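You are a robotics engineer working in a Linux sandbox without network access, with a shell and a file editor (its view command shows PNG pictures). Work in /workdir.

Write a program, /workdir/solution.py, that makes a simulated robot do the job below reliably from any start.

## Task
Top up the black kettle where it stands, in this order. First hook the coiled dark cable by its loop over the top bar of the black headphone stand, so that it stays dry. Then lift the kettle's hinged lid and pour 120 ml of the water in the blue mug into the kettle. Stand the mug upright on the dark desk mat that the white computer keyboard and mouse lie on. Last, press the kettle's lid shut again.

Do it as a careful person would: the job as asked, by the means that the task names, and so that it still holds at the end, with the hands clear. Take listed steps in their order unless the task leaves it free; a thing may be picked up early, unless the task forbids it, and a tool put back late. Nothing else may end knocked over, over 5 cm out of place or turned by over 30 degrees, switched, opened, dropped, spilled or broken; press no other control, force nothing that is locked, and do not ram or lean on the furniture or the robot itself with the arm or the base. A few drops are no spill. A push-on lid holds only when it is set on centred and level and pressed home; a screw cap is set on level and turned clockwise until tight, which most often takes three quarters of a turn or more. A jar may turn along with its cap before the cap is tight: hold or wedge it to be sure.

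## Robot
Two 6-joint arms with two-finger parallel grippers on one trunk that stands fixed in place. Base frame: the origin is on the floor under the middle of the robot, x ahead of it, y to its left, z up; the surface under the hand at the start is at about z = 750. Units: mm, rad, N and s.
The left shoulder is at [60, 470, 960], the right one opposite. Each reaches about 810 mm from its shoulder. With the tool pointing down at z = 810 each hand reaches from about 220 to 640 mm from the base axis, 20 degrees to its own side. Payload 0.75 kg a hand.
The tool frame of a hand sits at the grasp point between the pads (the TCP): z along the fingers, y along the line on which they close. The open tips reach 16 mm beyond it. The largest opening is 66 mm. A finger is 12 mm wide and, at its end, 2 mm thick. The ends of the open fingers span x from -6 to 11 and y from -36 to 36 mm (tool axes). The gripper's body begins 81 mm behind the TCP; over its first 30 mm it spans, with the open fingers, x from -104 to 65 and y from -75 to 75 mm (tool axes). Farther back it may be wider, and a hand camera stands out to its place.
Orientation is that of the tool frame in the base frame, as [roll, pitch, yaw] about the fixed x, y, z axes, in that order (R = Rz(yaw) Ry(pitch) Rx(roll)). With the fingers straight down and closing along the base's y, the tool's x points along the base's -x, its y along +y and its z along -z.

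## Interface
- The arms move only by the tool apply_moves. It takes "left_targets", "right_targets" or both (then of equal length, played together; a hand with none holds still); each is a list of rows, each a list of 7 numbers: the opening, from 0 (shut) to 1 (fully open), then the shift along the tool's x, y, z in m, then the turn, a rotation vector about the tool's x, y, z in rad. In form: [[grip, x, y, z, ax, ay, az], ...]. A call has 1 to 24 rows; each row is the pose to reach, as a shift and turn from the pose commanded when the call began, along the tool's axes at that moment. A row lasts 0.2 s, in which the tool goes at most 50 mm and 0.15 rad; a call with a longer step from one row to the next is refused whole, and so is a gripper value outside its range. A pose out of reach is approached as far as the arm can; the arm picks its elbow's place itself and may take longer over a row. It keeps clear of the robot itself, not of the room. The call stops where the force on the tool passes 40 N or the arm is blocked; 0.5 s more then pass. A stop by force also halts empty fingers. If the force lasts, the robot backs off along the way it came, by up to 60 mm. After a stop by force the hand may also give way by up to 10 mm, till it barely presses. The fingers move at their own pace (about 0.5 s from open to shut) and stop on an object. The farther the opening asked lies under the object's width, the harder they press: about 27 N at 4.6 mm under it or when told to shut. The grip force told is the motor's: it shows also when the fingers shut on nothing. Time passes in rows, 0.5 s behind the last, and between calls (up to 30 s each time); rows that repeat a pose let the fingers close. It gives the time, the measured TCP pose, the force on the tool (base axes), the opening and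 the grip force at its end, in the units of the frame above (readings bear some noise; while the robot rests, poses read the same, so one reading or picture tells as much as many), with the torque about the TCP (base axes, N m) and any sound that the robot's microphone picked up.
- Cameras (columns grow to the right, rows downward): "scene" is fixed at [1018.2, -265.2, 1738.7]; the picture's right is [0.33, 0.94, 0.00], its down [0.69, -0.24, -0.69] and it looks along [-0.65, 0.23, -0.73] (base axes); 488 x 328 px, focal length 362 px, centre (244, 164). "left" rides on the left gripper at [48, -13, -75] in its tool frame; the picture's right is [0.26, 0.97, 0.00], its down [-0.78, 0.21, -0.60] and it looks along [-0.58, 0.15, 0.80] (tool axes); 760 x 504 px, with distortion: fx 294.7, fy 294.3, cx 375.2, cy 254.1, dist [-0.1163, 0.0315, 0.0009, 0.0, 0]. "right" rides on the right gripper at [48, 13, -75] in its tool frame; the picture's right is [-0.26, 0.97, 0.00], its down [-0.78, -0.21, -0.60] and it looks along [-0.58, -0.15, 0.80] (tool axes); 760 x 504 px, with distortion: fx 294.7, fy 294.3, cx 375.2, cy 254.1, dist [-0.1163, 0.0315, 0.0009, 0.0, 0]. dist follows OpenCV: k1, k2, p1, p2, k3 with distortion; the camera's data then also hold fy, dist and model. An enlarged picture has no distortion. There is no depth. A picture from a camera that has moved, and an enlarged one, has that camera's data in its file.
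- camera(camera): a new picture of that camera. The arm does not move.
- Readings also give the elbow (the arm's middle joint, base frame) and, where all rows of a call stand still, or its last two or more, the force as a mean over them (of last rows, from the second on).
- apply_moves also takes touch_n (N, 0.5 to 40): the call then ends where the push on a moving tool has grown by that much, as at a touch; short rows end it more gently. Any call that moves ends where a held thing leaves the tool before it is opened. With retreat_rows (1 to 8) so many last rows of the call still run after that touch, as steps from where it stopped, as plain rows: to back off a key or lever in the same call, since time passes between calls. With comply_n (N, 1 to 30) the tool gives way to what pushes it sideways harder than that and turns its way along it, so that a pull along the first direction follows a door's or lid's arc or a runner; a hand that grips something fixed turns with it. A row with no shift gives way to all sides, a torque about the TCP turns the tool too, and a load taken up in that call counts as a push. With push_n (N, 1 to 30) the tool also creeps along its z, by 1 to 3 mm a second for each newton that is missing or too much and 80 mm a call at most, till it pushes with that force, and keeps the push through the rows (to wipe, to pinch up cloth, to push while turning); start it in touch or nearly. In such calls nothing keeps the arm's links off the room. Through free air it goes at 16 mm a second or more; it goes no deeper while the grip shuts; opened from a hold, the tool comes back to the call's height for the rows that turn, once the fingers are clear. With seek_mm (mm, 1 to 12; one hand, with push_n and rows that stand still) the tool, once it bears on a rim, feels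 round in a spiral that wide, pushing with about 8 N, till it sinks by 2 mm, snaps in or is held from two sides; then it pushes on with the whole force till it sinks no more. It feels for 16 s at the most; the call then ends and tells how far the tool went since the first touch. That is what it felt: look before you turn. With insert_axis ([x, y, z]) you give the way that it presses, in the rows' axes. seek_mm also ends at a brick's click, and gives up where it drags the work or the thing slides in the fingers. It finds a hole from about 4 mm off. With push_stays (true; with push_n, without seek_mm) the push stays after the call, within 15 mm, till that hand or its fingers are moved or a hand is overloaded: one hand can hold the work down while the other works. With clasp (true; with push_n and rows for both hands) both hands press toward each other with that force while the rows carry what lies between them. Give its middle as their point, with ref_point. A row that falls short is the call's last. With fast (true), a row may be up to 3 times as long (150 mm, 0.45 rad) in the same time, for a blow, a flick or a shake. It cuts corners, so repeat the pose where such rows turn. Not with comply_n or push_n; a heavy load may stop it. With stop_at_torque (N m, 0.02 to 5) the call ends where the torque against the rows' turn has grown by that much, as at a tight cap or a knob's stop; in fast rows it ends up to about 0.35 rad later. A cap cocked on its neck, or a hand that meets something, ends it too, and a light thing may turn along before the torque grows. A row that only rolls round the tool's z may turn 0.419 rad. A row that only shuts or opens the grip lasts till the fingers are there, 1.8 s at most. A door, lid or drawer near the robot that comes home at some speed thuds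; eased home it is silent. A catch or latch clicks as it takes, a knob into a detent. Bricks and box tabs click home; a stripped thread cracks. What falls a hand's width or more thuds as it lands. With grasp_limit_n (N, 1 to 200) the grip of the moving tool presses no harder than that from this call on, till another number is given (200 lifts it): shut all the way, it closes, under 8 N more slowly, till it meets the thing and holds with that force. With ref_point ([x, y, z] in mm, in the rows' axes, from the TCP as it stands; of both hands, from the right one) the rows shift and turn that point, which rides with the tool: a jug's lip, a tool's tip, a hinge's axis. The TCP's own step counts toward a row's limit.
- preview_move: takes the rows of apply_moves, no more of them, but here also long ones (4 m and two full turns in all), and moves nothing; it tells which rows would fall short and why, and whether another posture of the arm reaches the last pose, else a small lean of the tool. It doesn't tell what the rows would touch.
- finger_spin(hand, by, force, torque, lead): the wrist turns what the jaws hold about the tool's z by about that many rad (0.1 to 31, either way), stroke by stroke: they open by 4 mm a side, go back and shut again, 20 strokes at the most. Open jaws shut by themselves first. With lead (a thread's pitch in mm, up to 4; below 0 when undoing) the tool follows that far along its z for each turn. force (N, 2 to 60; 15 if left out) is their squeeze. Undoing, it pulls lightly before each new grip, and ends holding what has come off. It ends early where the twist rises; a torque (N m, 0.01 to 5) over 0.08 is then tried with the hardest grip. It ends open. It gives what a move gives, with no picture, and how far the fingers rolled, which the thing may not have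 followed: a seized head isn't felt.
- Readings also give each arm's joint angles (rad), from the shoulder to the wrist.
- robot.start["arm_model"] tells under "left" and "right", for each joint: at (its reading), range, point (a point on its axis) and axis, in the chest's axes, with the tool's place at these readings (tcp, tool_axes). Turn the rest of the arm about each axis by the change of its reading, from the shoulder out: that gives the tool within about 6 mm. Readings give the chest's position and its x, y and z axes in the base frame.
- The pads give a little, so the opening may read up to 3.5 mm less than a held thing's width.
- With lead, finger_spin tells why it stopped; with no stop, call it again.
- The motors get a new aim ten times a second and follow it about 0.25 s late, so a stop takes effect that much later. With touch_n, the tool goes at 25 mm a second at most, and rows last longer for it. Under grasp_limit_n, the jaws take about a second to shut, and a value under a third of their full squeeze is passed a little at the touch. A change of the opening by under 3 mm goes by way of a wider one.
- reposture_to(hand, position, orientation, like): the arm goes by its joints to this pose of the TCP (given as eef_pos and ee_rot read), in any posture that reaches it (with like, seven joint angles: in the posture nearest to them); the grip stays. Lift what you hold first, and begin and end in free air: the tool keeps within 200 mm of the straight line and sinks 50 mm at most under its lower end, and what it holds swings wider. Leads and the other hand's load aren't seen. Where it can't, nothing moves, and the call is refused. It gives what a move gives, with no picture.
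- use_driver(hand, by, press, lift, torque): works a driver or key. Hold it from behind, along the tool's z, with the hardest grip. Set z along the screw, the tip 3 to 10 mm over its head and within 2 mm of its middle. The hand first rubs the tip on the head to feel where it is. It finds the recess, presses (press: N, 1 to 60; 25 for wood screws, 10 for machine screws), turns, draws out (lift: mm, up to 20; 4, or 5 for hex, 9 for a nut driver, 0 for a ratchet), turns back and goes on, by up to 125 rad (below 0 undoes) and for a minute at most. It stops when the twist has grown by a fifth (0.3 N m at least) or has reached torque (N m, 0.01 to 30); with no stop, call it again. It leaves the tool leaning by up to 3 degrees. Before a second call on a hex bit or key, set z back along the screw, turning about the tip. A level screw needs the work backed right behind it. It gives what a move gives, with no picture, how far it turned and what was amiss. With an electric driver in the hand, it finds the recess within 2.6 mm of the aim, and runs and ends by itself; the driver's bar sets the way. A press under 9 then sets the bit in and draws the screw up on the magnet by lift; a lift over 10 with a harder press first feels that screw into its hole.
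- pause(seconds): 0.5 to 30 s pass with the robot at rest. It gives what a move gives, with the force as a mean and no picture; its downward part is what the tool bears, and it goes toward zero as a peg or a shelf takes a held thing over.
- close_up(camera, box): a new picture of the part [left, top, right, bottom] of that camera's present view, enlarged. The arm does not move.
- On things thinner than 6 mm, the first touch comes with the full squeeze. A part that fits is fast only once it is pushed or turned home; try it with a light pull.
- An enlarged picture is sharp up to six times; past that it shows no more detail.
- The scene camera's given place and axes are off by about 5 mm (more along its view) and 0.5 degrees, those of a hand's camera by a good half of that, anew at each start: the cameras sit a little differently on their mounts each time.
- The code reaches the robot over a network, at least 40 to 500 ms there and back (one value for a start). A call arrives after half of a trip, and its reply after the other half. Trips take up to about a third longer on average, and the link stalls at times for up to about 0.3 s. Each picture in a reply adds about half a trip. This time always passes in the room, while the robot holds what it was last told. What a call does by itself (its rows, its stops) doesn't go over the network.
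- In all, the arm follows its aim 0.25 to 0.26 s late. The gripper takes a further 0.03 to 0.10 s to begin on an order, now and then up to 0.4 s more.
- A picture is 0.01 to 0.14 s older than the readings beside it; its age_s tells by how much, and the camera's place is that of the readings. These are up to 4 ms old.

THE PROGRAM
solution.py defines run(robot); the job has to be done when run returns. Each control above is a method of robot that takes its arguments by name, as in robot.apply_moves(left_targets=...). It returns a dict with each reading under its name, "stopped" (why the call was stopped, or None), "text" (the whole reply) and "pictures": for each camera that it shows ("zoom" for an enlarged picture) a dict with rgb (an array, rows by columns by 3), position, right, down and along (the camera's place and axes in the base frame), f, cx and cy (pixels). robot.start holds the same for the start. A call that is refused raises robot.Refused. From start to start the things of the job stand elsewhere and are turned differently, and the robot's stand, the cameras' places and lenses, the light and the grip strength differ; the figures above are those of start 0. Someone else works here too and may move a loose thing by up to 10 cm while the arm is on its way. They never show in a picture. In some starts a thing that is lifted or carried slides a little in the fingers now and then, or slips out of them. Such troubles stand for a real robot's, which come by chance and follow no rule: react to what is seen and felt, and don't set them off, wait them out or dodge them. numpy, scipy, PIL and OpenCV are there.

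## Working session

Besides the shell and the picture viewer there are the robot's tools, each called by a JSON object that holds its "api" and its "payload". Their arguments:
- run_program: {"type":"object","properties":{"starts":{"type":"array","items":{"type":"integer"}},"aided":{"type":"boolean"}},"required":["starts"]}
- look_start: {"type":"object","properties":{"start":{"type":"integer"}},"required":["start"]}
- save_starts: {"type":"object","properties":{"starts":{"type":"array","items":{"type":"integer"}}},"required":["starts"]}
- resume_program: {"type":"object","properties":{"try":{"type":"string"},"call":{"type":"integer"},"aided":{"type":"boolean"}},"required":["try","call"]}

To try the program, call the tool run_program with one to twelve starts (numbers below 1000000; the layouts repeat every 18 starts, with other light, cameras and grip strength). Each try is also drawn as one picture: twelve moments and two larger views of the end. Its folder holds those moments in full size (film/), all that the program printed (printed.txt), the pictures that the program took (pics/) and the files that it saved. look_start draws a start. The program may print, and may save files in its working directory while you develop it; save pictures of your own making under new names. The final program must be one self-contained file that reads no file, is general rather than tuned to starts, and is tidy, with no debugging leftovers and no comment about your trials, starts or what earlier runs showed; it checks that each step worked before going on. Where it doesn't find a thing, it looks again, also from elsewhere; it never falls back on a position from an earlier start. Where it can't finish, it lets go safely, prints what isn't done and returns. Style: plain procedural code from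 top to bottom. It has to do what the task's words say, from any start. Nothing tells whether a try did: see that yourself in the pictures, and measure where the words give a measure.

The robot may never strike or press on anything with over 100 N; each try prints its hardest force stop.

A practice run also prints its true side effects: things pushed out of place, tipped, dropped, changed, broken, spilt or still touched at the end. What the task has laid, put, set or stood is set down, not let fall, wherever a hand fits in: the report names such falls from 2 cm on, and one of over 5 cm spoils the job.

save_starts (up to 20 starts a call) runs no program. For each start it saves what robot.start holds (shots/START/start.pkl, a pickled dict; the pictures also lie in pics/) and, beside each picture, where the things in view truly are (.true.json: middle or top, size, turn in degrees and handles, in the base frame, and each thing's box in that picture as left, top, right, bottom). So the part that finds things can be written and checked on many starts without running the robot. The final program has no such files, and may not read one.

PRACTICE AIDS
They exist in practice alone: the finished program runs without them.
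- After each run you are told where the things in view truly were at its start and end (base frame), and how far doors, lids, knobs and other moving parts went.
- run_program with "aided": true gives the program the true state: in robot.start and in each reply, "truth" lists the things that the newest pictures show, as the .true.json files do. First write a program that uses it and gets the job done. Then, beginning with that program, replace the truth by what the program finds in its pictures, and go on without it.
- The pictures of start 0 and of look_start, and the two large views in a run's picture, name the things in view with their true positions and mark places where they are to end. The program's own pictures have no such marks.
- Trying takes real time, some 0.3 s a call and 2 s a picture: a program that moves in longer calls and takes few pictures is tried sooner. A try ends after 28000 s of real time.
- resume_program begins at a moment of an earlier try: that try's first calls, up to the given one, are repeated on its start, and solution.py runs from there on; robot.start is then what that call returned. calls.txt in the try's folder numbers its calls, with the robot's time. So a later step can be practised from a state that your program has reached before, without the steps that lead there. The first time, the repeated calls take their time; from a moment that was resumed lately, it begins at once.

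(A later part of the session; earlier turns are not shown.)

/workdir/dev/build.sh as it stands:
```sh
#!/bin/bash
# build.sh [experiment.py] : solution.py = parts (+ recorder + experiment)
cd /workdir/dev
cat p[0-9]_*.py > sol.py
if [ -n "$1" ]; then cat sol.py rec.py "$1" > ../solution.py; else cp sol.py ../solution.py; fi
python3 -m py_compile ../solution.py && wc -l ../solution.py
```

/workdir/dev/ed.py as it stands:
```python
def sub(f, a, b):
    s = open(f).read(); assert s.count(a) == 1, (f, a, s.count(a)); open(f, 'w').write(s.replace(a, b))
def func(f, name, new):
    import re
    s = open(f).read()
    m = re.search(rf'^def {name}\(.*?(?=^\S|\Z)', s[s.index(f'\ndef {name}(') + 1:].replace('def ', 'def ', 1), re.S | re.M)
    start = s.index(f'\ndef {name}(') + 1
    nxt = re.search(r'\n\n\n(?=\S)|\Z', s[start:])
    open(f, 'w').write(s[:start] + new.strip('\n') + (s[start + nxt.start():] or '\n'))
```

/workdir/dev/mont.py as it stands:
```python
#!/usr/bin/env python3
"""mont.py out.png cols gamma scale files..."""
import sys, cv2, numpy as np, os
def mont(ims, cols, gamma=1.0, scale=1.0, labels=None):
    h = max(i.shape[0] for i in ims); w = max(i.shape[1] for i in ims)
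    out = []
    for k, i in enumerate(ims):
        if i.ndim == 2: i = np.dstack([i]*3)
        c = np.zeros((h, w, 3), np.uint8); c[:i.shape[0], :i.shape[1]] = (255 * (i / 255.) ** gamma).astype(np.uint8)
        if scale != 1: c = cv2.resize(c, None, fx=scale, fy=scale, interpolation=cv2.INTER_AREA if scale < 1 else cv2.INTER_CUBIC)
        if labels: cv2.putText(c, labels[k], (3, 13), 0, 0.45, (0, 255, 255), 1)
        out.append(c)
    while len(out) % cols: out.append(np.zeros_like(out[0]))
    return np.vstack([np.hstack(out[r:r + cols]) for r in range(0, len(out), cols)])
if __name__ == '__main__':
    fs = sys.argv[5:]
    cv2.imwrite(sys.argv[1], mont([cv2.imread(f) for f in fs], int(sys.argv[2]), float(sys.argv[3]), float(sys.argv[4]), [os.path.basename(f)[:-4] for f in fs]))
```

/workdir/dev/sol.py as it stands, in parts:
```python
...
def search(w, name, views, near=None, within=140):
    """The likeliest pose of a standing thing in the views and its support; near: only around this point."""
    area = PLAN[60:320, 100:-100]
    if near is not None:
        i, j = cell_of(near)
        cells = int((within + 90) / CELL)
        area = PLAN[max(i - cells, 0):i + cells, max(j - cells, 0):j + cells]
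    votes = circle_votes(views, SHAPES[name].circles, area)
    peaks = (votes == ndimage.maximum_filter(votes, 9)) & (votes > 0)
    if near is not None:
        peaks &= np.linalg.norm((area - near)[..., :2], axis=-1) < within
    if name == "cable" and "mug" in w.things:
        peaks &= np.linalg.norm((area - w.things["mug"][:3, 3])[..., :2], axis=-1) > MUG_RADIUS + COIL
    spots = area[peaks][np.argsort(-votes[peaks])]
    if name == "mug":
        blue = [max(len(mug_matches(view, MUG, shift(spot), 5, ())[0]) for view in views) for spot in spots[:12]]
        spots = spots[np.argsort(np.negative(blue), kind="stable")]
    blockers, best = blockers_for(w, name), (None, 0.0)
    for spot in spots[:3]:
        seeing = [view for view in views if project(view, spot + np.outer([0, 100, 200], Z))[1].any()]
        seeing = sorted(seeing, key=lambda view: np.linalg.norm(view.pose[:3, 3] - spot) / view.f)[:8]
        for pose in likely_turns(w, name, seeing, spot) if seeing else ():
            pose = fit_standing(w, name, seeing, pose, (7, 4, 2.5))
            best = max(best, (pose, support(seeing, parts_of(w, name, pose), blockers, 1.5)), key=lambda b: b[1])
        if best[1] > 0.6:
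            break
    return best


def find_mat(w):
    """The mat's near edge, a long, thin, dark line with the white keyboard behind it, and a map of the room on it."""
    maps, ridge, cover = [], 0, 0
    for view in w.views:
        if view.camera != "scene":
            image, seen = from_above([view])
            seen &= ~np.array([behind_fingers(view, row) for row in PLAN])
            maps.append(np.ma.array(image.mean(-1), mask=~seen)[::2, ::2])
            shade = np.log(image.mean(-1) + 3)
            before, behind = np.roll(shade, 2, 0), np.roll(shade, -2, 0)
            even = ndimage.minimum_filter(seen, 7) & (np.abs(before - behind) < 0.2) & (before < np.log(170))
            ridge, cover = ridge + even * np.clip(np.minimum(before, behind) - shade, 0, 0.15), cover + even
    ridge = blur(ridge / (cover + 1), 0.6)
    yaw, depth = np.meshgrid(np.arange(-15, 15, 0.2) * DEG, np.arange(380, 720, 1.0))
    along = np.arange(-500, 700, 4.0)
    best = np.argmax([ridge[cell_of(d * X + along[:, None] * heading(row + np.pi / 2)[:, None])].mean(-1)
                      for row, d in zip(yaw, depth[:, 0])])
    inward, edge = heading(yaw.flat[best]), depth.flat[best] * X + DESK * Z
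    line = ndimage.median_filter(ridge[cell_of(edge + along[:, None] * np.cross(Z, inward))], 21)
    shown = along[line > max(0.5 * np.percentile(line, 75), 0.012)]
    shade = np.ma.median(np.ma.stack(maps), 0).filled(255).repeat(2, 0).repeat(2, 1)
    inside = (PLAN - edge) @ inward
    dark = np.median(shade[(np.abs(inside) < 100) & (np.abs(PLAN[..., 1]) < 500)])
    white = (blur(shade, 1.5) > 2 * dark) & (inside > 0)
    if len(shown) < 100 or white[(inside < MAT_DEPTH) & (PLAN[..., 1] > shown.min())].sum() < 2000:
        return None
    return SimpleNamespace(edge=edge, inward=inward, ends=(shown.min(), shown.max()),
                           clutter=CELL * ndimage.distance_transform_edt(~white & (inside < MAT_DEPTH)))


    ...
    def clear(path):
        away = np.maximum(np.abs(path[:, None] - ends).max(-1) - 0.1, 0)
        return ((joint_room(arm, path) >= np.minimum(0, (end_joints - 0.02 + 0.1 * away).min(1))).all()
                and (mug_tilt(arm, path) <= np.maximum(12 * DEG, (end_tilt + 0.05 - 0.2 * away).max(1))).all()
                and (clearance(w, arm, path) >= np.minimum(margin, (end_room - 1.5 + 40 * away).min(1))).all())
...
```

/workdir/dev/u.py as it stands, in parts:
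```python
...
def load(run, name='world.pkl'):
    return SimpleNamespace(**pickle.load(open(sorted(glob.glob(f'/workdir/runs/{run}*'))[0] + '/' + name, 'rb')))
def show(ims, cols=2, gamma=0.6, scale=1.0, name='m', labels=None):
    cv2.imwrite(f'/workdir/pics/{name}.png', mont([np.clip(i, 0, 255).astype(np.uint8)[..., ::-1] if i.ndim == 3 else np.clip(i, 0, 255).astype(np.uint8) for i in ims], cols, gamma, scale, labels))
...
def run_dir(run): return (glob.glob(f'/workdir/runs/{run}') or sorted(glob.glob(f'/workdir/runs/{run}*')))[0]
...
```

{"api": "run_program", "payload": {"starts": [212,213,214,215,216,217,229,230,231,232,233,234]}}

```text
start 212: the program ran to its end; ended at 413 s after 157 calls; force stops 0; side effects: none; picture: runs/044_start212/film.png
truly, at the start (base frame, mm): coiled cable middle [259.0, -167.0, 757.0], turned -48.0 degrees; headphone stand top [404.0, -349.0, 1020.0], turned -137.0 degrees; kettle lid middle [390.0, 35.0, 949.0], turned to -0.0 degrees (shut 0.0, open 82.0); mug middle [336.0, 344.0, 797.0], turned 31.0 degrees; kettle middle [362.0, 32.0, 848.0], turned -172.0 degrees; desk mat middle [666.0, 355.0, 751.0], turned -91.0 degrees; kettle switch middle [325.0, 124.0, 772.0], turned to -0.0 degrees (shut 0.0, open 14.0); headphone stand middle [410.0, -355.0, 890.0], turned -137.0 degrees
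truly, at the end (base frame, mm): coiled cable middle [396.0, -345.0, 976.0], turned -135.0 degrees; headphone stand top [404.0, -349.0, 1020.0], turned -137.0 degrees; kettle lid middle [388.0, 35.0, 949.0], turned to -0.0 degrees (shut 0.0, open 82.0); mug middle [579.0, 302.0, 800.0], turned 83.0 degrees; kettle middle [360.0, 33.0, 848.0], turned -174.0 degrees; desk mat middle [666.0, 355.0, 751.0], turned -91.0 degrees; headphone stand middle [410.0, -355.0, 890.0], turned -137.0 degrees
truly, parts that move: kettle lid turns from 0 (shut) to 82 (open) degrees: -0 at the start, -0 to 81.8 on the way, -0 at the end; kettle switch turns from 0 (shut) to 14 (open) degrees: -0 at the start, -0 to -0 on the way, 0 at the end; menu key slides from 0 (shut) to 2 (open) mm: -0 at the start, -0 to -0 on the way, -0 at the end; right ctrl key slides from 0 (shut) to 2 (open) mm: -0 at the start, -0 to -0 on the way, -0 at the end; right alt key slides from 0 (shut) to 2 (open) mm: -0 at the start, -0 to -0 on the way, -0 at the end; arrow left key slides from 0 (shut) to 2 (open) mm: -0 at the start, -0 to -0 on the way, -0 at the end; arrow down key slides from 0 (shut) to 2 (open) mm: -0 at the start, -0 to -0 on the way, -0 at the end; space key slides from 0 (shut) to 2 (open) mm: -0 at the start, -0 to -0 on the way, -0 at the end
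poured 119 ml
done

start 213: the program ran to its end; ended at 394 s after 153 calls; force stops 0; side effects: none; picture: runs/044_start213/film.png
truly, at the start (base frame, mm): coiled cable middle [265.0, -53.0, 757.0], turned -128.0 degrees; headphone stand top [370.0, -277.0, 1020.0], turned 37.0 degrees; kettle lid middle [421.0, 6.0, 949.0], turned to -0.0 degrees (shut 0.0, open 82.0); mug middle [356.0, 237.0, 797.0], turned -107.0 degrees; kettle middle [420.0, -22.0, 848.0], turned -90.0 degrees; desk mat middle [666.0, 355.0, 751.0], turned -91.0 degrees; headphone stand middle [365.0, -270.0, 890.0], turned 37.0 degrees; kettle switch middle [323.0, -46.0, 772.0], turned to -0.0 degrees (shut 0.0, open 14.0)
truly, at the end (base frame, mm): coiled cable middle [369.0, -289.0, 982.0], turned -150.0 degrees; headphone stand top [370.0, -277.0, 1020.0], turned 37.0 degrees; kettle lid middle [420.0, 2.0, 949.0], turned to -0.0 degrees (shut 0.0, open 82.0); mug middle [595.0, 255.0, 800.0], turned 3.0 degrees; kettle middle [421.0, -26.0, 848.0], turned -88.0 degrees; desk mat middle [666.0, 355.0, 751.0], turned -91.0 degrees; headphone stand middle [365.0, -270.0, 890.0], turned 37.0 degrees
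truly, parts that move: kettle lid turns from 0 (shut) to 82 (open) degrees: -0 at the start, -0 to 81.9 on the way, -0 at the end; kettle switch turns from 0 (shut) to 14 (open) degrees: -0 at the start, -0 to -0 on the way, 0 at the end; menu key slides from 0 (shut) to 2 (open) mm: -0 at the start, -0 to -0 on the way, -0 at the end; right ctrl key slides from 0 (shut) to 2 (open) mm: -0 at the start, -0 to -0 on the way, -0 at the end; right alt key slides from 0 (shut) to 2 (open) mm: -0 at the start, -0 to -0 on the way, -0 at the end; arrow left key slides from 0 (shut) to 2 (open) mm: -0 at the start, -0 to -0 on the way, -0 at the end; arrow down key slides from 0 (shut) to 2 (open) mm: -0 at the start, -0 to -0 on the way, -0 at the end; space key slides from 0 (shut) to 2 (open) mm: -0 at the start, -0 to -0 on the way, -0 at the end
poured 118 ml
done

start 214: the program ran to its end; ended at 391 s after 156 calls; force stops 0; side effects: none; picture: runs/044_start214/film.png
truly, at the start (base frame, mm): coiled cable middle [241.0, -180.0, 757.0], turned -76.0 degrees; headphone stand top [423.0, -252.0, 1021.0], turned -90.0 degrees; kettle lid middle [362.0, 71.0, 949.0], turned to -0.0 degrees (shut 0.0, open 82.0); mug middle [385.0, 340.0, 797.0], turned -28.0 degrees; kettle middle [334.0, 65.0, 848.0], turned -167.0 degrees; desk mat middle [666.0, 355.0, 751.0], turned -91.0 degrees; kettle switch middle [289.0, 153.0, 772.0], turned to -0.0 degrees (shut 0.0, open 14.0); headphone stand middle [435.0, -251.0, 891.0], turned -90.0 degrees
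truly, at the end (base frame, mm): coiled cable middle [419.0, -243.0, 984.0], turned 86.0 degrees; headphone stand top [423.0, -252.0, 1021.0], turned -90.0 degrees; kettle lid middle [361.0, 71.0, 949.0], turned to -0.0 degrees (shut 0.0, open 82.0); mug middle [568.0, 297.0, 800.0], turned 127.0 degrees; kettle middle [334.0, 65.0, 848.0], turned -167.0 degrees; desk mat middle [666.0, 355.0, 751.0], turned -91.0 degrees
truly, parts that move: kettle lid turns from 0 (shut) to 82 (open) degrees: -0 at the start, -0 to 81.9 on the way, -0 at the end; kettle switch turns from 0 (shut) to 14 (open) degrees: -0 at the start, -0 to -0 on the way, 0 at the end; menu key slides from 0 (shut) to 2 (open) mm: -0 at the start, -0 to -0 on the way, -0 at the end; right ctrl key slides from 0 (shut) to 2 (open) mm: -0 at the start, -0 to -0 on the way, -0 at the end; right alt key slides from 0 (shut) to 2 (open) mm: -0 at the start, -0 to -0 on the way, -0 at the end; arrow left key slides from 0 (shut) to 2 (open) mm: -0 at the start, -0 to -0 on the way, -0 at the end; space key slides from 0 (shut) to 2 (open) mm: -0 at the start, -0 to -0 on the way, -0 at the end; point key slides from 0 (shut) to 2 (open) mm: -0 at the start, -0 to -0 on the way, -0 at the end
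poured 116 ml
done

start 215: the program ran to its end; ended at 505 s after 183 calls; force stops 0; side effects: none; picture: runs/044_start215/film.png
truly, at the start (base frame, mm): coiled cable middle [302.0, -253.0, 757.0], turned 167.0 degrees; headphone stand top [428.0, -384.0, 1020.0], turned 170.0 degrees; kettle lid middle [353.0, -51.0, 949.0], turned to -0.0 degrees (shut 0.0, open 82.0); mug middle [375.0, 329.0, 797.0], turned 71.0 degrees; kettle middle [345.0, -24.0, 848.0], turned 106.0 degrees; desk mat middle [666.0, 305.0, 751.0], turned -91.0 degrees; kettle switch middle [432.0, 26.0, 772.0], turned to -0.0 degrees (shut 0.0, open 14.0); headphone stand middle [426.0, -393.0, 890.0], turned 170.0 degrees
truly, at the end (base frame, mm): coiled cable middle [433.0, -378.0, 977.0], turned -1.0 degrees; headphone stand top [428.0, -384.0, 1020.0], turned 170.0 degrees; kettle lid middle [352.0, -50.0, 949.0], turned to -0.0 degrees (shut 0.0, open 82.0); mug middle [572.0, -51.0, 800.0], turned 32.0 degrees; kettle middle [345.0, -23.0, 848.0], turned 105.0 degrees; desk mat middle [666.0, 305.0, 751.0], turned -91.0 degrees; headphone stand middle [426.0, -393.0, 890.0], turned 170.0 degrees
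truly, parts that move: kettle lid turns from 0 (shut) to 82 (open) degrees: -0 at the start, -0 to 81.8 on the way, -0 at the end; kettle switch turns from 0 (shut) to 14 (open) degrees: -0 at the start, -0 to -0 on the way, 0 at the end; right alt key slides from 0 (shut) to 2 (open) mm: -0 at the start, -0 to -0 on the way, -0 at the end; menu key slides from 0 (shut) to 2 (open) mm: -0 at the start, -0 to -0 on the way, -0 at the end; space key slides from 0 (shut) to 2 (open) mm: -0 at the start, -0 to -0 on the way, -0 at the end; right ctrl key slides from 0 (shut) to 2 (open) mm: -0 at the start, -0 to -0 on the way, -0 at the end; alt key slides from 0 (shut) to 2 (open) mm: -0 at the start, -0 to -0 on the way, -0 at the end; arrow left key slides from 0 (shut) to 2 (open) mm: -0 at the start, -0 to -0 on the way, -0 at the end
poured 121 ml
done

start 216: the program ran to its end; ended at 553 s after 205 calls; force stops 0; side effects: none; picture: runs/044_start216/film.png
truly, at the start (base frame, mm): coiled cable middle [379.0, -242.0, 757.0], turned -179.0 degrees; headphone stand top [398.0, -406.0, 1020.0], turned -55.0 degrees; kettle lid middle [433.0, -68.0, 949.0], turned to -0.0 degrees (shut 0.0, open 82.0); mug middle [370.0, 230.0, 797.0], turned -116.0 degrees; kettle middle [426.0, -41.0, 848.0], turned 104.0 degrees; desk mat middle [716.0, 305.0, 751.0], turned -91.0 degrees; headphone stand middle [405.0, -401.0, 890.0], turned -55.0 degrees
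truly, at the end (base frame, mm): coiled cable middle [388.0, -409.0, 977.0], turned 130.0 degrees; headphone stand top [398.0, -406.0, 1020.0], turned -55.0 degrees; kettle lid middle [431.0, -68.0, 949.0], turned to -0.0 degrees (shut 0.0, open 82.0); mug middle [625.0, 275.0, 800.0], turned -98.0 degrees; kettle middle [425.0, -41.0, 848.0], turned 104.0 degrees; desk mat middle [716.0, 305.0, 751.0], turned -91.0 degrees; headphone stand middle [405.0, -401.0, 890.0], turned -55.0 degrees
truly, parts that move: kettle lid turns from 0 (shut) to 82 (open) degrees: -0 at the start, -0 to 82 on the way, -0 at the end; kettle switch turns from 0 (shut) to 14 (open) degrees: -0 at the start, -0 to -0 on the way, 0 at the end; number pad comma key slides from 0 (shut) to 2 (open) mm: -0 at the start, -0 to -0 on the way, -0 at the end; number pad point key slides from 0 (shut) to 2 (open) mm: -0 at the start, -0 to -0 on the way, -0 at the end; mouse button slides from 0 (shut) to 1 (open) mm: -0 at the start, -0 to -0 on the way, -0 at the end; arrow down key slides from 0 (shut) to 2 (open) mm: -0 at the start, -0 to -0 on the way, -0 at the end; arrow right key slides from 0 (shut) to 2 (open) mm: -0 at the start, -0 to -0 on the way, -0 at the end; arrow left key slides from 0 (shut) to 2 (open) mm: -0 at the start, -0 to -0 on the way, -0 at the end
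poured 122 ml
done

start 217: the program ran to its end; ended at 431 s after 162 calls; force stops 0; side effects: none; picture: runs/044_start217/film.png
truly, at the start (base frame, mm): coiled cable middle [267.0, -280.0, 757.0], turned -126.0 degrees; headphone stand top [432.0, -458.0, 1020.0], turned -176.0 degrees; kettle lid middle [421.0, -94.0, 949.0], turned to -0.0 degrees (shut 0.0, open 82.0); mug middle [399.0, 215.0, 797.0], turned 38.0 degrees; kettle middle [420.0, -122.0, 848.0], turned -90.0 degrees; desk mat middle [666.0, 255.0, 751.0], turned -91.0 degrees; kettle switch middle [323.0, -146.0, 772.0], turned to -0.0 degrees (shut 0.0, open 14.0); headphone stand middle [433.0, -467.0, 890.0], turned -176.0 degrees
truly, at the end (base frame, mm): coiled cable middle [429.0, -454.0, 976.0], turned -151.0 degrees; headphone stand top [432.0, -458.0, 1020.0], turned -176.0 degrees; kettle lid middle [420.0, -95.0, 949.0], turned to -0.0 degrees (shut 0.0, open 82.0); mug middle [597.0, 304.0, 800.0], turned 0.0 degrees; kettle middle [419.0, -123.0, 848.0], turned -91.0 degrees; desk mat middle [666.0, 255.0, 751.0], turned -91.0 degrees
truly, parts that move: kettle lid turns from 0 (shut) to 82 (open) degrees: -0 at the start, -0 to 81.8 on the way, -0 at the end; kettle switch turns from 0 (shut) to 14 (open) degrees: -0 at the start, -0 to -0 on the way, 0 at the end; space key slides from 0 (shut) to 2 (open) mm: -0 at the start, -0 to -0 on the way, -0 at the end; right alt key slides from 0 (shut) to 2 (open) mm: -0 at the start, -0 to -0 on the way, -0 at the end; fn key slides from 0 (shut) to 2 (open) mm: -0 at the start, -0 to -0 on the way, -0 at the end; alt key slides from 0 (shut) to 2 (open) mm: -0 at the start, -0 to -0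 on the way, -0 at the end; number pad comma key slides from 0 (shut) to 2 (open) mm: -0 at the start, -0 to -0 on the way, -0 at the end; mouse wheel turns from 0 (shut) to 360 (open) degrees: 0 at the start, 0 to 0 on the way, 0 at the end
poured 120 ml
done

start 229: the program ran to its end; ended at 378 s after 159 calls; force stops 0; side effects: none; picture: runs/044_start229/film.png
truly, at the start (base frame, mm): coiled cable middle [304.0, -213.0, 757.0], turned 97.0 degrees; headphone stand top [462.0, -352.0, 1020.0], turned -90.0 degrees; kettle lid middle [355.0, 8.0, 949.0], turned to -0.0 degrees (shut 0.0, open 82.0); mug middle [308.0, 275.0, 797.0], turned 9.0 degrees; kettle middle [382.0, -2.0, 848.0], turned -20.0 degrees; desk mat middle [716.0, 355.0, 751.0], turned -91.0 degrees; kettle switch middle [372.0, -101.0, 772.0], turned to -0.0 degrees (shut 0.0, open 14.0)
truly, at the end (base frame, mm): coiled cable middle [461.0, -355.0, 977.0], turned -98.0 degrees; headphone stand top [462.0, -352.0, 1020.0], turned -90.0 degrees; kettle lid middle [350.0, 9.0, 949.0], turned to -0.0 degrees (shut 0.0, open 82.0); mug middle [616.0, 363.0, 800.0], turned 133.0 degrees; kettle middle [378.0, 3.0, 848.0], turned -12.0 degrees; desk mat middle [716.0, 355.0, 751.0], turned -91.0 degrees
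truly, parts that move: kettle lid turns from 0 (shut) to 82 (open) degrees: -0 at the start, -0 to 81.9 on the way, -0 at the end; kettle switch turns from 0 (shut) to 14 (open) degrees: -0 at the start, -0 to -0 on the way, 0 at the end; arrow left key slides from 0 (shut) to 2 (open) mm: -0 at the start, -0 to -0 on the way, -0 at the end; arrow down key slides from 0 (shut) to 2 (open) mm: -0 at the start, -0 to -0 on the way, -0 at the end; right ctrl key slides from 0 (shut) to 2 (open) mm: -0 at the start, -0 to -0 on the way, -0 at the end; arrow right key slides from 0 (shut) to 2 (open) mm: -0 at the start, -0 to -0 on the way, -0 at the end; menu key slides from 0 (shut) to 2 (open) mm: -0 at the start, -0 to -0 on the way, -0 at the end; number pad zero key slides from 0 (shut) to 2 (open) mm: -0 at the start, -0 to -0 on the way, -0 at the end
poured 124 ml
done

start 230: the program ran to its end; ended at 393 s after 156 calls; force stops 0; side effects: none; picture: runs/044_start230/film.png
truly, at the start (base frame, mm): coiled cable middle [259.0, -167.0, 757.0], turned -48.0 degrees; headphone stand top [404.0, -349.0, 1020.0], turned -137.0 degrees; kettle lid middle [390.0, 35.0, 949.0], turned to -0.0 degrees (shut 0.0, open 82.0); mug middle [336.0, 344.0, 797.0], turned 31.0 degrees; kettle middle [362.0, 32.0, 848.0], turned -172.0 degrees; desk mat middle [666.0, 355.0, 751.0], turned -91.0 degrees; kettle switch middle [325.0, 124.0, 772.0], turned to -0.0 degrees (shut 0.0, open 14.0)
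truly, at the end (base frame, mm): coiled cable middle [396.0, -346.0, 977.0], turned -135.0 degrees; headphone stand top [404.0, -349.0, 1020.0], turned -137.0 degrees; kettle lid middle [389.0, 36.0, 949.0], turned to -0.0 degrees (shut 0.0, open 82.0); mug middle [583.0, 331.0, 800.0], turned 84.0 degrees; kettle middle [361.0, 33.0, 848.0], turned -173.0 degrees; desk mat middle [666.0, 355.0, 751.0], turned -91.0 degrees; headphone stand middle [410.0, -355.0, 890.0], turned -137.0 degrees
truly, parts that move: kettle lid turns from 0 (shut) to 82 (open) degrees: -0 at the start, -0 to 82 on the way, -0 at the end; kettle switch turns from 0 (shut) to 14 (open) degrees: -0 at the start, -0 to -0 on the way, 0 at the end; menu key slides from 0 (shut) to 2 (open) mm: -0 at the start, -0 to -0 on the way, -0 at the end; right ctrl key slides from 0 (shut) to 2 (open) mm: -0 at the start, -0 to -0 on the way, -0 at the end; right alt key slides from 0 (shut) to 2 (open) mm: -0 at the start, -0 to -0 on the way, -0 at the end; arrow left key slides from 0 (shut) to 2 (open) mm: -0 at the start, -0 to -0 on the way, -0 at the end; arrow down key slides from 0 (shut) to 2 (open) mm: -0 at the start, -0 to -0 on the way, -0 at the end; space key slides from 0 (shut) to 2 (open) mm: -0 at the start, -0 to -0 on the way, -0 at the end
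poured 123 ml
done

start 231: the program ran to its end; ended at 551 s after 212 calls; force stops 0; side effects: none; picture: runs/044_start231/film.png
truly, at the start (base frame, mm): coiled cable middle [265.0, -53.0, 757.0], turned -128.0 degrees; headphone stand top [370.0, -277.0, 1020.0], turned 37.0 degrees; kettle lid middle [421.0, 6.0, 949.0], turned to -0.0 degrees (shut 0.0, open 82.0); mug middle [356.0, 237.0, 797.0], turned -107.0 degrees; kettle middle [420.0, -22.0, 848.0], turned -90.0 degrees; desk mat middle [666.0, 355.0, 751.0], turned -91.0 degrees; headphone stand middle [365.0, -270.0, 890.0], turned 37.0 degrees; kettle switch middle [323.0, -46.0, 772.0], turned to -0.0 degrees (shut 0.0, open 14.0)
truly, at the end (base frame, mm): coiled cable middle [369.0, -289.0, 983.0], turned -143.0 degrees; headphone stand top [370.0, -277.0, 1020.0], turned 37.0 degrees; kettle lid middle [419.0, 2.0, 949.0], turned to -0.0 degrees (shut 0.0, open 82.0); mug middle [589.0, 176.0, 800.0], turned 47.0 degrees; kettle middle [419.0, -26.0, 848.0], turned -88.0 degrees; desk mat middle [666.0, 355.0, 751.0], turned -91.0 degrees; headphone stand middle [365.0, -270.0, 890.0], turned 37.0 degrees
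truly, parts that move: kettle lid turns from 0 (shut) to 82 (open) degrees: -0 at the start, -0 to 81.9 on the way, -0 at the end; kettle switch turns from 0 (shut) to 14 (open) degrees: -0 at the start, -0 to -0 on the way, 0 at the end; menu key slides from 0 (shut) to 2 (open) mm: -0 at the start, -0 to -0 on the way, -0 at the end; right ctrl key slides from 0 (shut) to 2 (open) mm: -0 at the start, -0 to -0 on the way, -0 at the end; right alt key slides from 0 (shut) to 2 (open) mm: -0 at the start, -0 to -0 on the way, -0 at the end; arrow left key slides from 0 (shut) to 2 (open) mm: -0 at the start, -0 to -0 on the way, -0 at the end; arrow down key slides from 0 (shut) to 2 (open) mm: -0 at the start, -0 to -0 on the way, -0 at the end; space key slides from 0 (shut) to 2 (open) mm: -0 at the start, -0 to -0 on the way, -0 at the end
poured 128 ml
done

start 232: the program ran to its end; ended at 476 s after 202 calls; force stops 0; side effects: none; picture: runs/044_start232/film.png
truly, at the start (base frame, mm): coiled cable middle [241.0, -180.0, 757.0], turned -76.0 degrees; headphone stand top [423.0, -252.0, 1021.0], turned -90.0 degrees; kettle lid middle [362.0, 71.0, 949.0], turned to -0.0 degrees (shut 0.0, open 82.0); mug middle [385.0, 340.0, 797.0], turned -28.0 degrees; kettle middle [334.0, 65.0, 848.0], turned -167.0 degrees; desk mat middle [666.0, 355.0, 751.0], turned -91.0 degrees; kettle switch middle [289.0, 153.0, 772.0], turned to -0.0 degrees (shut 0.0, open 14.0); headphone stand middle [435.0, -251.0, 891.0], turned -90.0 degrees
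truly, at the end (base frame, mm): coiled cable middle [419.0, -248.0, 978.0], turned 82.0 degrees; headphone stand top [423.0, -252.0, 1021.0], turned -90.0 degrees; kettle lid middle [361.0, 71.0, 949.0], turned to -0.0 degrees (shut 0.0, open 82.0); mug middle [568.0, 303.0, 800.0], turned 127.0 degrees; kettle middle [333.0, 66.0, 848.0], turned -167.0 degrees; desk mat middle [666.0, 355.0, 751.0], turned -91.0 degrees
truly, parts that move: kettle lid turns from 0 (shut) to 82 (open) degrees: -0 at the start, -0 to 82 on the way, -0 at the end; kettle switch turns from 0 (shut) to 14 (open) degrees: -0 at the start, -0 to -0 on the way, 0 at the end; menu key slides from 0 (shut) to 2 (open) mm: -0 at the start, -0 to -0 on the way, -0 at the end; right ctrl key slides from 0 (shut) to 2 (open) mm: -0 at the start, -0 to -0 on the way, -0 at the end; right alt key slides from 0 (shut) to 2 (open) mm: -0 at the start, -0 to -0 on the way, -0 at the end; arrow left key slides from 0 (shut) to 2 (open) mm: -0 at the start, -0 to -0 on the way, -0 at the end; arrow down key slides from 0 (shut) to 2 (open) mm: -0 at the start, -0 to -0 on the way, -0 at the end; space key slides from 0 (shut) to 2 (open) mm: -0 at the start, -0 to -0 on the way, -0 at the end
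poured 121 ml
done

start 233: the program ran to its end; ended at 365 s after 157 calls; force stops 0; side effects: mug blue tipped; spilled 179 ml or g; something was spilt; picture: runs/044_start233/film.png
truly, at the start (base frame, mm): coiled cable middle [302.0, -253.0, 757.0], turned 167.0 degrees; headphone stand top [428.0, -384.0, 1020.0], turned 170.0 degrees; kettle lid middle [353.0, -51.0, 949.0], turned to -0.0 degrees (shut 0.0, open 82.0); mug middle [375.0, 329.0, 797.0], turned 71.0 degrees; kettle middle [345.0, -24.0, 848.0], turned 106.0 degrees; desk mat middle [666.0, 305.0, 751.0], turned -91.0 degrees; kettle switch middle [432.0, 26.0, 772.0], turned to -0.0 degrees (shut 0.0, open 14.0); headphone stand middle [426.0, -393.0, 890.0], turned 170.0 degrees
truly, at the end (base frame, mm): coiled cable middle [436.0, -369.0, 977.0], turned -16.0 degrees; headphone stand top [428.0, -384.0, 1020.0], turned 170.0 degrees; kettle lid middle [339.0, -3.0, 1006.0], turned to 81.7 degrees (shut 0.0, open 82.0); mug middle [436.0, 326.0, 781.0], turned 117.0 degrees; kettle middle [345.0, -24.0, 848.0], turned 106.0 degrees; desk mat middle [666.0, 305.0, 751.0], turned -91.0 degrees; headphone stand middle [426.0, -393.0, 890.0], turned 170.0 degrees
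truly, parts that move: kettle lid turns from 0 (shut) to 82 (open) degrees: -0 at the start, -0 to 81.7 on the way, 81.7 at the end; kettle switch turns from 0 (shut) to 14 (open) degrees: -0 at the start, -0 to -0 on the way, 0 at the end; right alt key slides from 0 (shut) to 2 (open) mm: -0 at the start, -0 to -0 on the way, -0 at the end; menu key slides from 0 (shut) to 2 (open) mm: -0 at the start, -0 to -0 on the way, -0 at the end; space key slides from 0 (shut) to 2 (open) mm: -0 at the start, -0 to -0 on the way, -0 at the end; alt key slides from 0 (shut) to 2 (open) mm: -0 at the start, -0 to -0 on the way, -0 at the end; right ctrl key slides from 0 (shut) to 2 (open) mm: -0 at the start, -0 to -0 on the way, -0 at the end; arrow left key slides from 0 (shut) to 2 (open) mm: -0 at the start, -0 to -0 on the way, -0 at the end
the mug can't be found; not done: pour the water, stand the mug on the mat, shut the lid

start 234: the program ran to its end; ended at 533 s after 209 calls; force stops 0; side effects: none; picture: runs/044_start234/film.png
truly, at the start (base frame, mm): coiled cable middle [379.0, -242.0, 757.0], turned -179.0 degrees; headphone stand top [398.0, -406.0, 1020.0], turned -55.0 degrees; kettle lid middle [433.0, -68.0, 949.0], turned to -0.0 degrees (shut 0.0, open 82.0); mug middle [370.0, 230.0, 797.0], turned -116.0 degrees; kettle middle [426.0, -41.0, 848.0], turned 104.0 degrees; desk mat middle [716.0, 305.0, 751.0], turned -91.0 degrees; headphone stand middle [405.0, -401.0, 890.0], turned -55.0 degrees
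truly, at the end (base frame, mm): coiled cable middle [384.0, -412.0, 975.0], turned 130.0 degrees; headphone stand top [398.0, -406.0, 1020.0], turned -55.0 degrees; kettle lid middle [432.0, -68.0, 949.0], turned to -0.0 degrees (shut 0.0, open 82.0); mug middle [624.0, 243.0, 800.0], turned -101.0 degrees; kettle middle [426.0, -40.0, 848.0], turned 105.0 degrees; desk mat middle [716.0, 305.0, 751.0], turned -91.0 degrees; headphone stand middle [405.0, -401.0, 890.0], turned -55.0 degrees
truly, parts that move: kettle lid turns from 0 (shut) to 82 (open) degrees: -0 at the start, -0 to 82 on the way, -0 at the end; kettle switch turns from 0 (shut) to 14 (open) degrees: -0 at the start, -0 to -0 on the way, 0 at the end; number pad comma key slides from 0 (shut) to 2 (open) mm: -0 at the start, -0 to -0 on the way, -0 at the end; mouse button slides from 0 (shut) to 1 (open) mm: -0 at the start, -0 to -0 on the way, -0 at the end; number pad zero key slides from 0 (shut) to 2 (open) mm: -0 at the start, -0 to -0 on the way, -0 at the end; right ctrl key slides from 0 (shut) to 2 (open) mm: -0 at the start, -0 to -0 on the way, -0 at the end; menu key slides from 0 (shut) to 2 (open) mm: -0 at the start, -0 to -0 on the way, -0 at the end; right alt key slides from 0 (shut) to 2 (open) mm: -0 at the start, -0 to -0 on the way, -0 at the end
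poured 119 ml
done
```

```bash
sort -k2 -n -r /tmp/mem.log | head -3; tail -1 /tmp/mem.log; pkill -f mem.log; cd /workdir/runs/044_start233; cmp solution.py /workdir/solution.py && echo same; sed -n 88,135p calls.txt | tr '\n' ';'; ls pics | grep png | tr '\n' ' '; ls film
```

```text
07:25:02 3506 480 oom_kill 1 467 345 295 294 292 290 286 283 280 277 271 269 
07:25:14 3401 586 oom_kill 1 460 295 294 292 290 286 283 280 279 277 277 271 
07:23:09 3351 636 oom_kill 1 455 297 295 294 280 279 277 276 276 274 270 269 
07:56:43 287 3700 oom_kill 1 
same
88 245.9 s close_up;89 249.7 s apply_moves;90 273.4 s apply_moves;91 278.2 s apply_moves;92 278.4 s camera;93 281.2 s apply_moves;94 281.4 s camera;95 284.0 s apply_moves;96 285.6 s apply_moves;97 288.2 s apply_moves;98 288.4 s camera;99 288.8 s close_up;100 293.3 s apply_moves;101 293.5 s camera;102 293.9 s close_up;103 297.0 s apply_moves;104 297.9 s reposture_to;105 298.2 s camera;106 300.0 s apply_moves;107 303.8 s apply_moves;108 304.0 s camera;109 304.3 s close_up;110 307.0 s apply_moves;111 307.2 s camera;112 307.5 s close_up;113 309.5 s apply_moves;114 309.7 s camera;115 310.1 s close_up;116 312.0 s apply_moves;117 312.2 s camera;118 312.5 s close_up;119 315.7 s apply_moves;120 315.9 s camera;121 316.2 s close_up;122 319.2 s apply_moves;123 319.4 s camera;124 319.9 s close_up;125 321.9 s apply_moves;126 322.1 s camera;127 322.4 s close_up;128 327.2 s apply_moves;129 331.1 s apply_moves;130 331.3 s close_up;131 331.6 s close_up;132 332.0 s close_up;133 332.3 s close_up;134 332.6 s close_up;135 332.9 s close_up;000_left.png 000_right.png 000_scene.png 006_scene.png 007_zoom.png 008_zoom.png 009_zoom.png 010_zoom.png 011_zoom.png 012_zoom.png 013_zoom.png 015_left.png 018_left.png 022_left.png 025_left.png 029_left.png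 032_left.png 036_right.png 039_right.png 043_right.png 046_right.png 050_right.png 053_right.png 058_right.png 060_right.png 065_right.png 071_right.png 072_zoom.png 074_right.png 075_zoom.png 083_right.png 089_left.png 091_left.png 106_left.png 110_left.png 111_zoom.png 116_left.png 118_left.png 123_left.png 124_zoom.png 126_left.png 127_zoom.png 130_left.png 134_left.png 135_zoom.png 137_left.png 138_zoom.png 140_left.png 141_zoom.png 143_left.png 144_zoom.png 146_left.png 147_zoom.png 149_left.png 150_zoom.png 153_left.png 154_zoom.png 157_zoom.png 158_zoom.png 159_zoom.png 160_zoom.png 161_zoom.png 162_zoom.png 163_zoom.png 164_left.png 165_zoom.png 168_left.png 169_zoom.png 171_left.png 172_zoom.png 174_left.png 175_zoom.png 177_left.png 178_zoom.png 180_left.png 181_zoom.png 184_left.png 185_zoom.png 00_0s.png
01_19s.png
02_39s.png
03_56s.png
04_76s.png
05_128s.png
06_158s.png
07_189s.png
08_227s.png
09_273s.png
10_320s.png
11_365s.png
```

View /workdir/runs/044_start233/film.png

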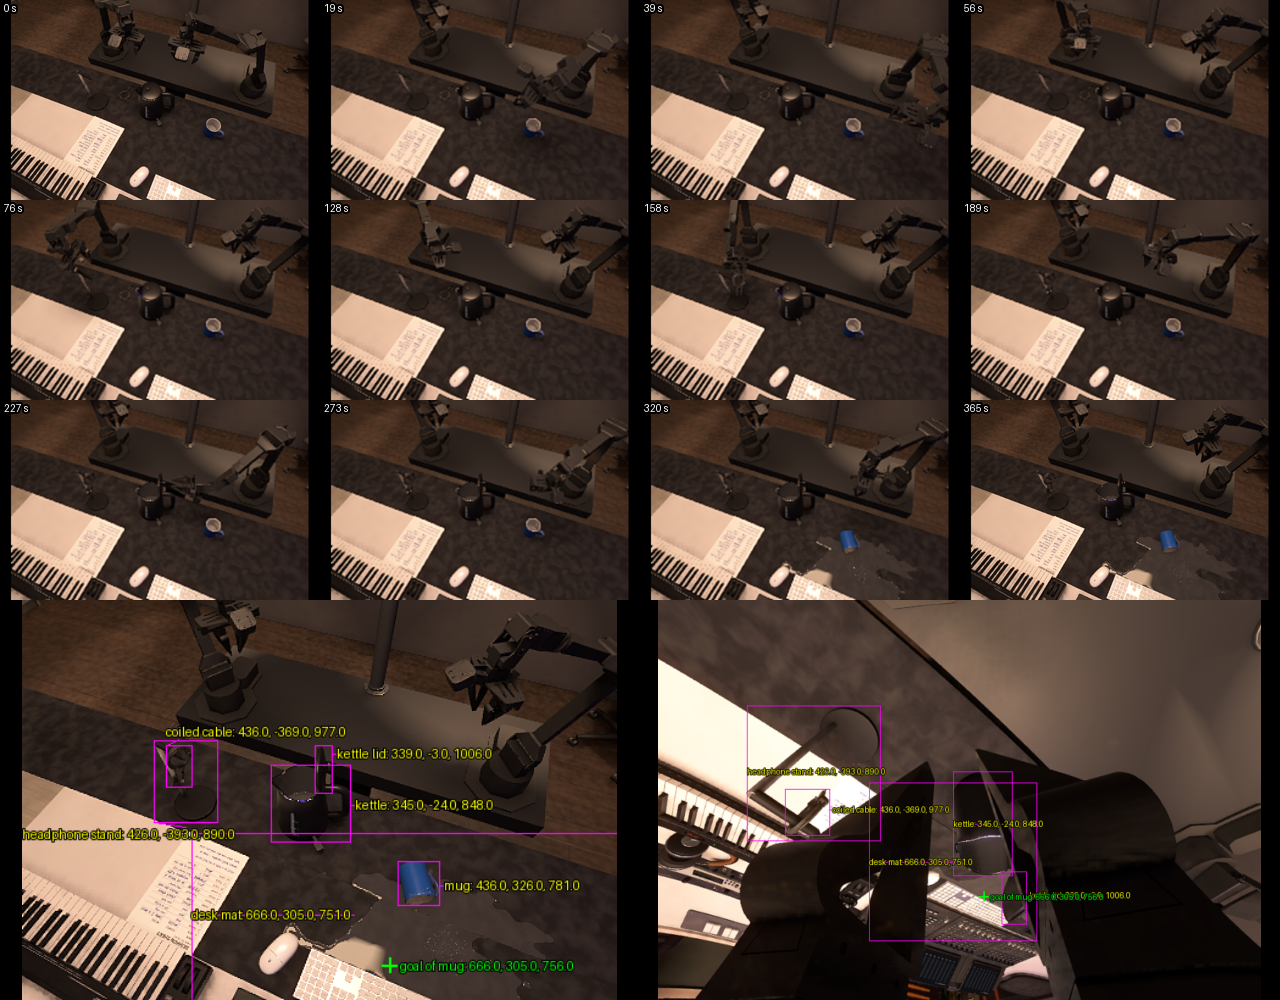

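```bash
cd /workdir/dev; cat > t115.py <<'EOF'
from u import *
d = run_dir('044_start233') + '/pics/'
names = ['118_left', '123_left', '126_left', '124_zoom', '127_zoom', '130_left']
ims = []
for n in names:
    im = cv2.imread(d + n + '.png')[..., ::-1]; ims.append(cv2.resize(im, (760, 504)))
    print(n, np.round(json.load(open(d + n + '.json'))['position']))
show(ims, 3, 0.7, 0.7, labels=names)
EOF
python3 t115.py
```

```text
118_left [412. 324. 964.]
123_left [415. 328. 936.]
126_left [423. 321. 971.]
124_zoom [ 870.  199. 1747.]
127_zoom [ 870.  199. 1747.]
130_left [376. 227. 978.]
```

View /workdir/pics/m.png

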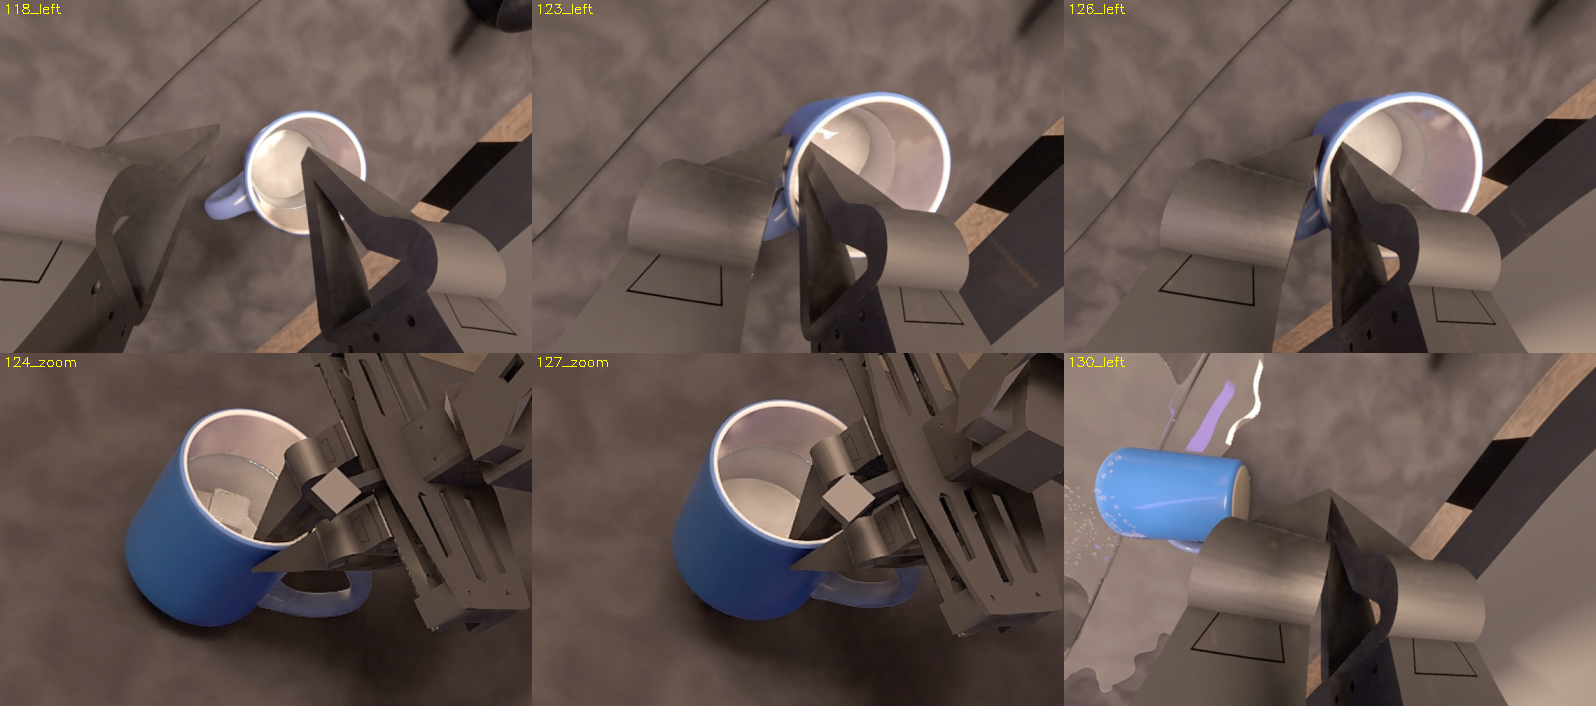

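```bash
cd /workdir/dev; cp sol.py sol_044.py; cat > x.py <<'EOF'
from ed import *
sub('p3_things.py', 'maps.append(np.ma.array(image.mean(-1), mask=~seen)[::2, ::2])', 'maps.append(np.ma.array(image[::2, ::2].mean(-1), mask=~seen[::2, ::2]))')
sub('p3_things.py', '''        if best[1] > 0.6:
            break
    return best
''', '''        if best[1] > 0.6:
            break
    for view in views:
        view.cache.clear()
    return best
''')
EOF
python3 x.py; ./build.sh; python3 t116.py 040_start126; echo; python3 t113.py | tr '\n' ';'
```

```text
2060 ../solution.py
load 111 / 111; chart 140 / 168; find 131 / 228; {'kettle': 0.014, 'mug': 0.008, 'stand': 0.018, 'cable': 0.026}
plan_cable 131 / 131; hanging 144 / 144; swings 144 / 144; toward_mat 149 / 149; pourings 149 / 149; relays 149 / 149; carries 132 / 170; on_desk 150 / 150; toward_mat 150 / 150; pourings 132 / 159; relays 150 / 150; carries 132 / 170; on_desk 150 / 150; search 147 / 168; 
python now 10 peak 10;import now 89 peak 99;load now 113 peak 113;chart now 115 peak 171;register now 134 peak 165;calibrate now 135 peak 135;mat now 184 peak 217;kettle now 186 peak 186;mug now 178 peak 239;stand now 182 peak 182;cable now 182 peak 182;plan_cable now 182 peak 182;swings now 182 peak 182;toward_mat now 182 peak 182;pourings now 182 peak 182;settings now 182 peak 182;relays now 182 peak 182;carries now 183 peak 183;on_desk now 183 peak 183;
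```

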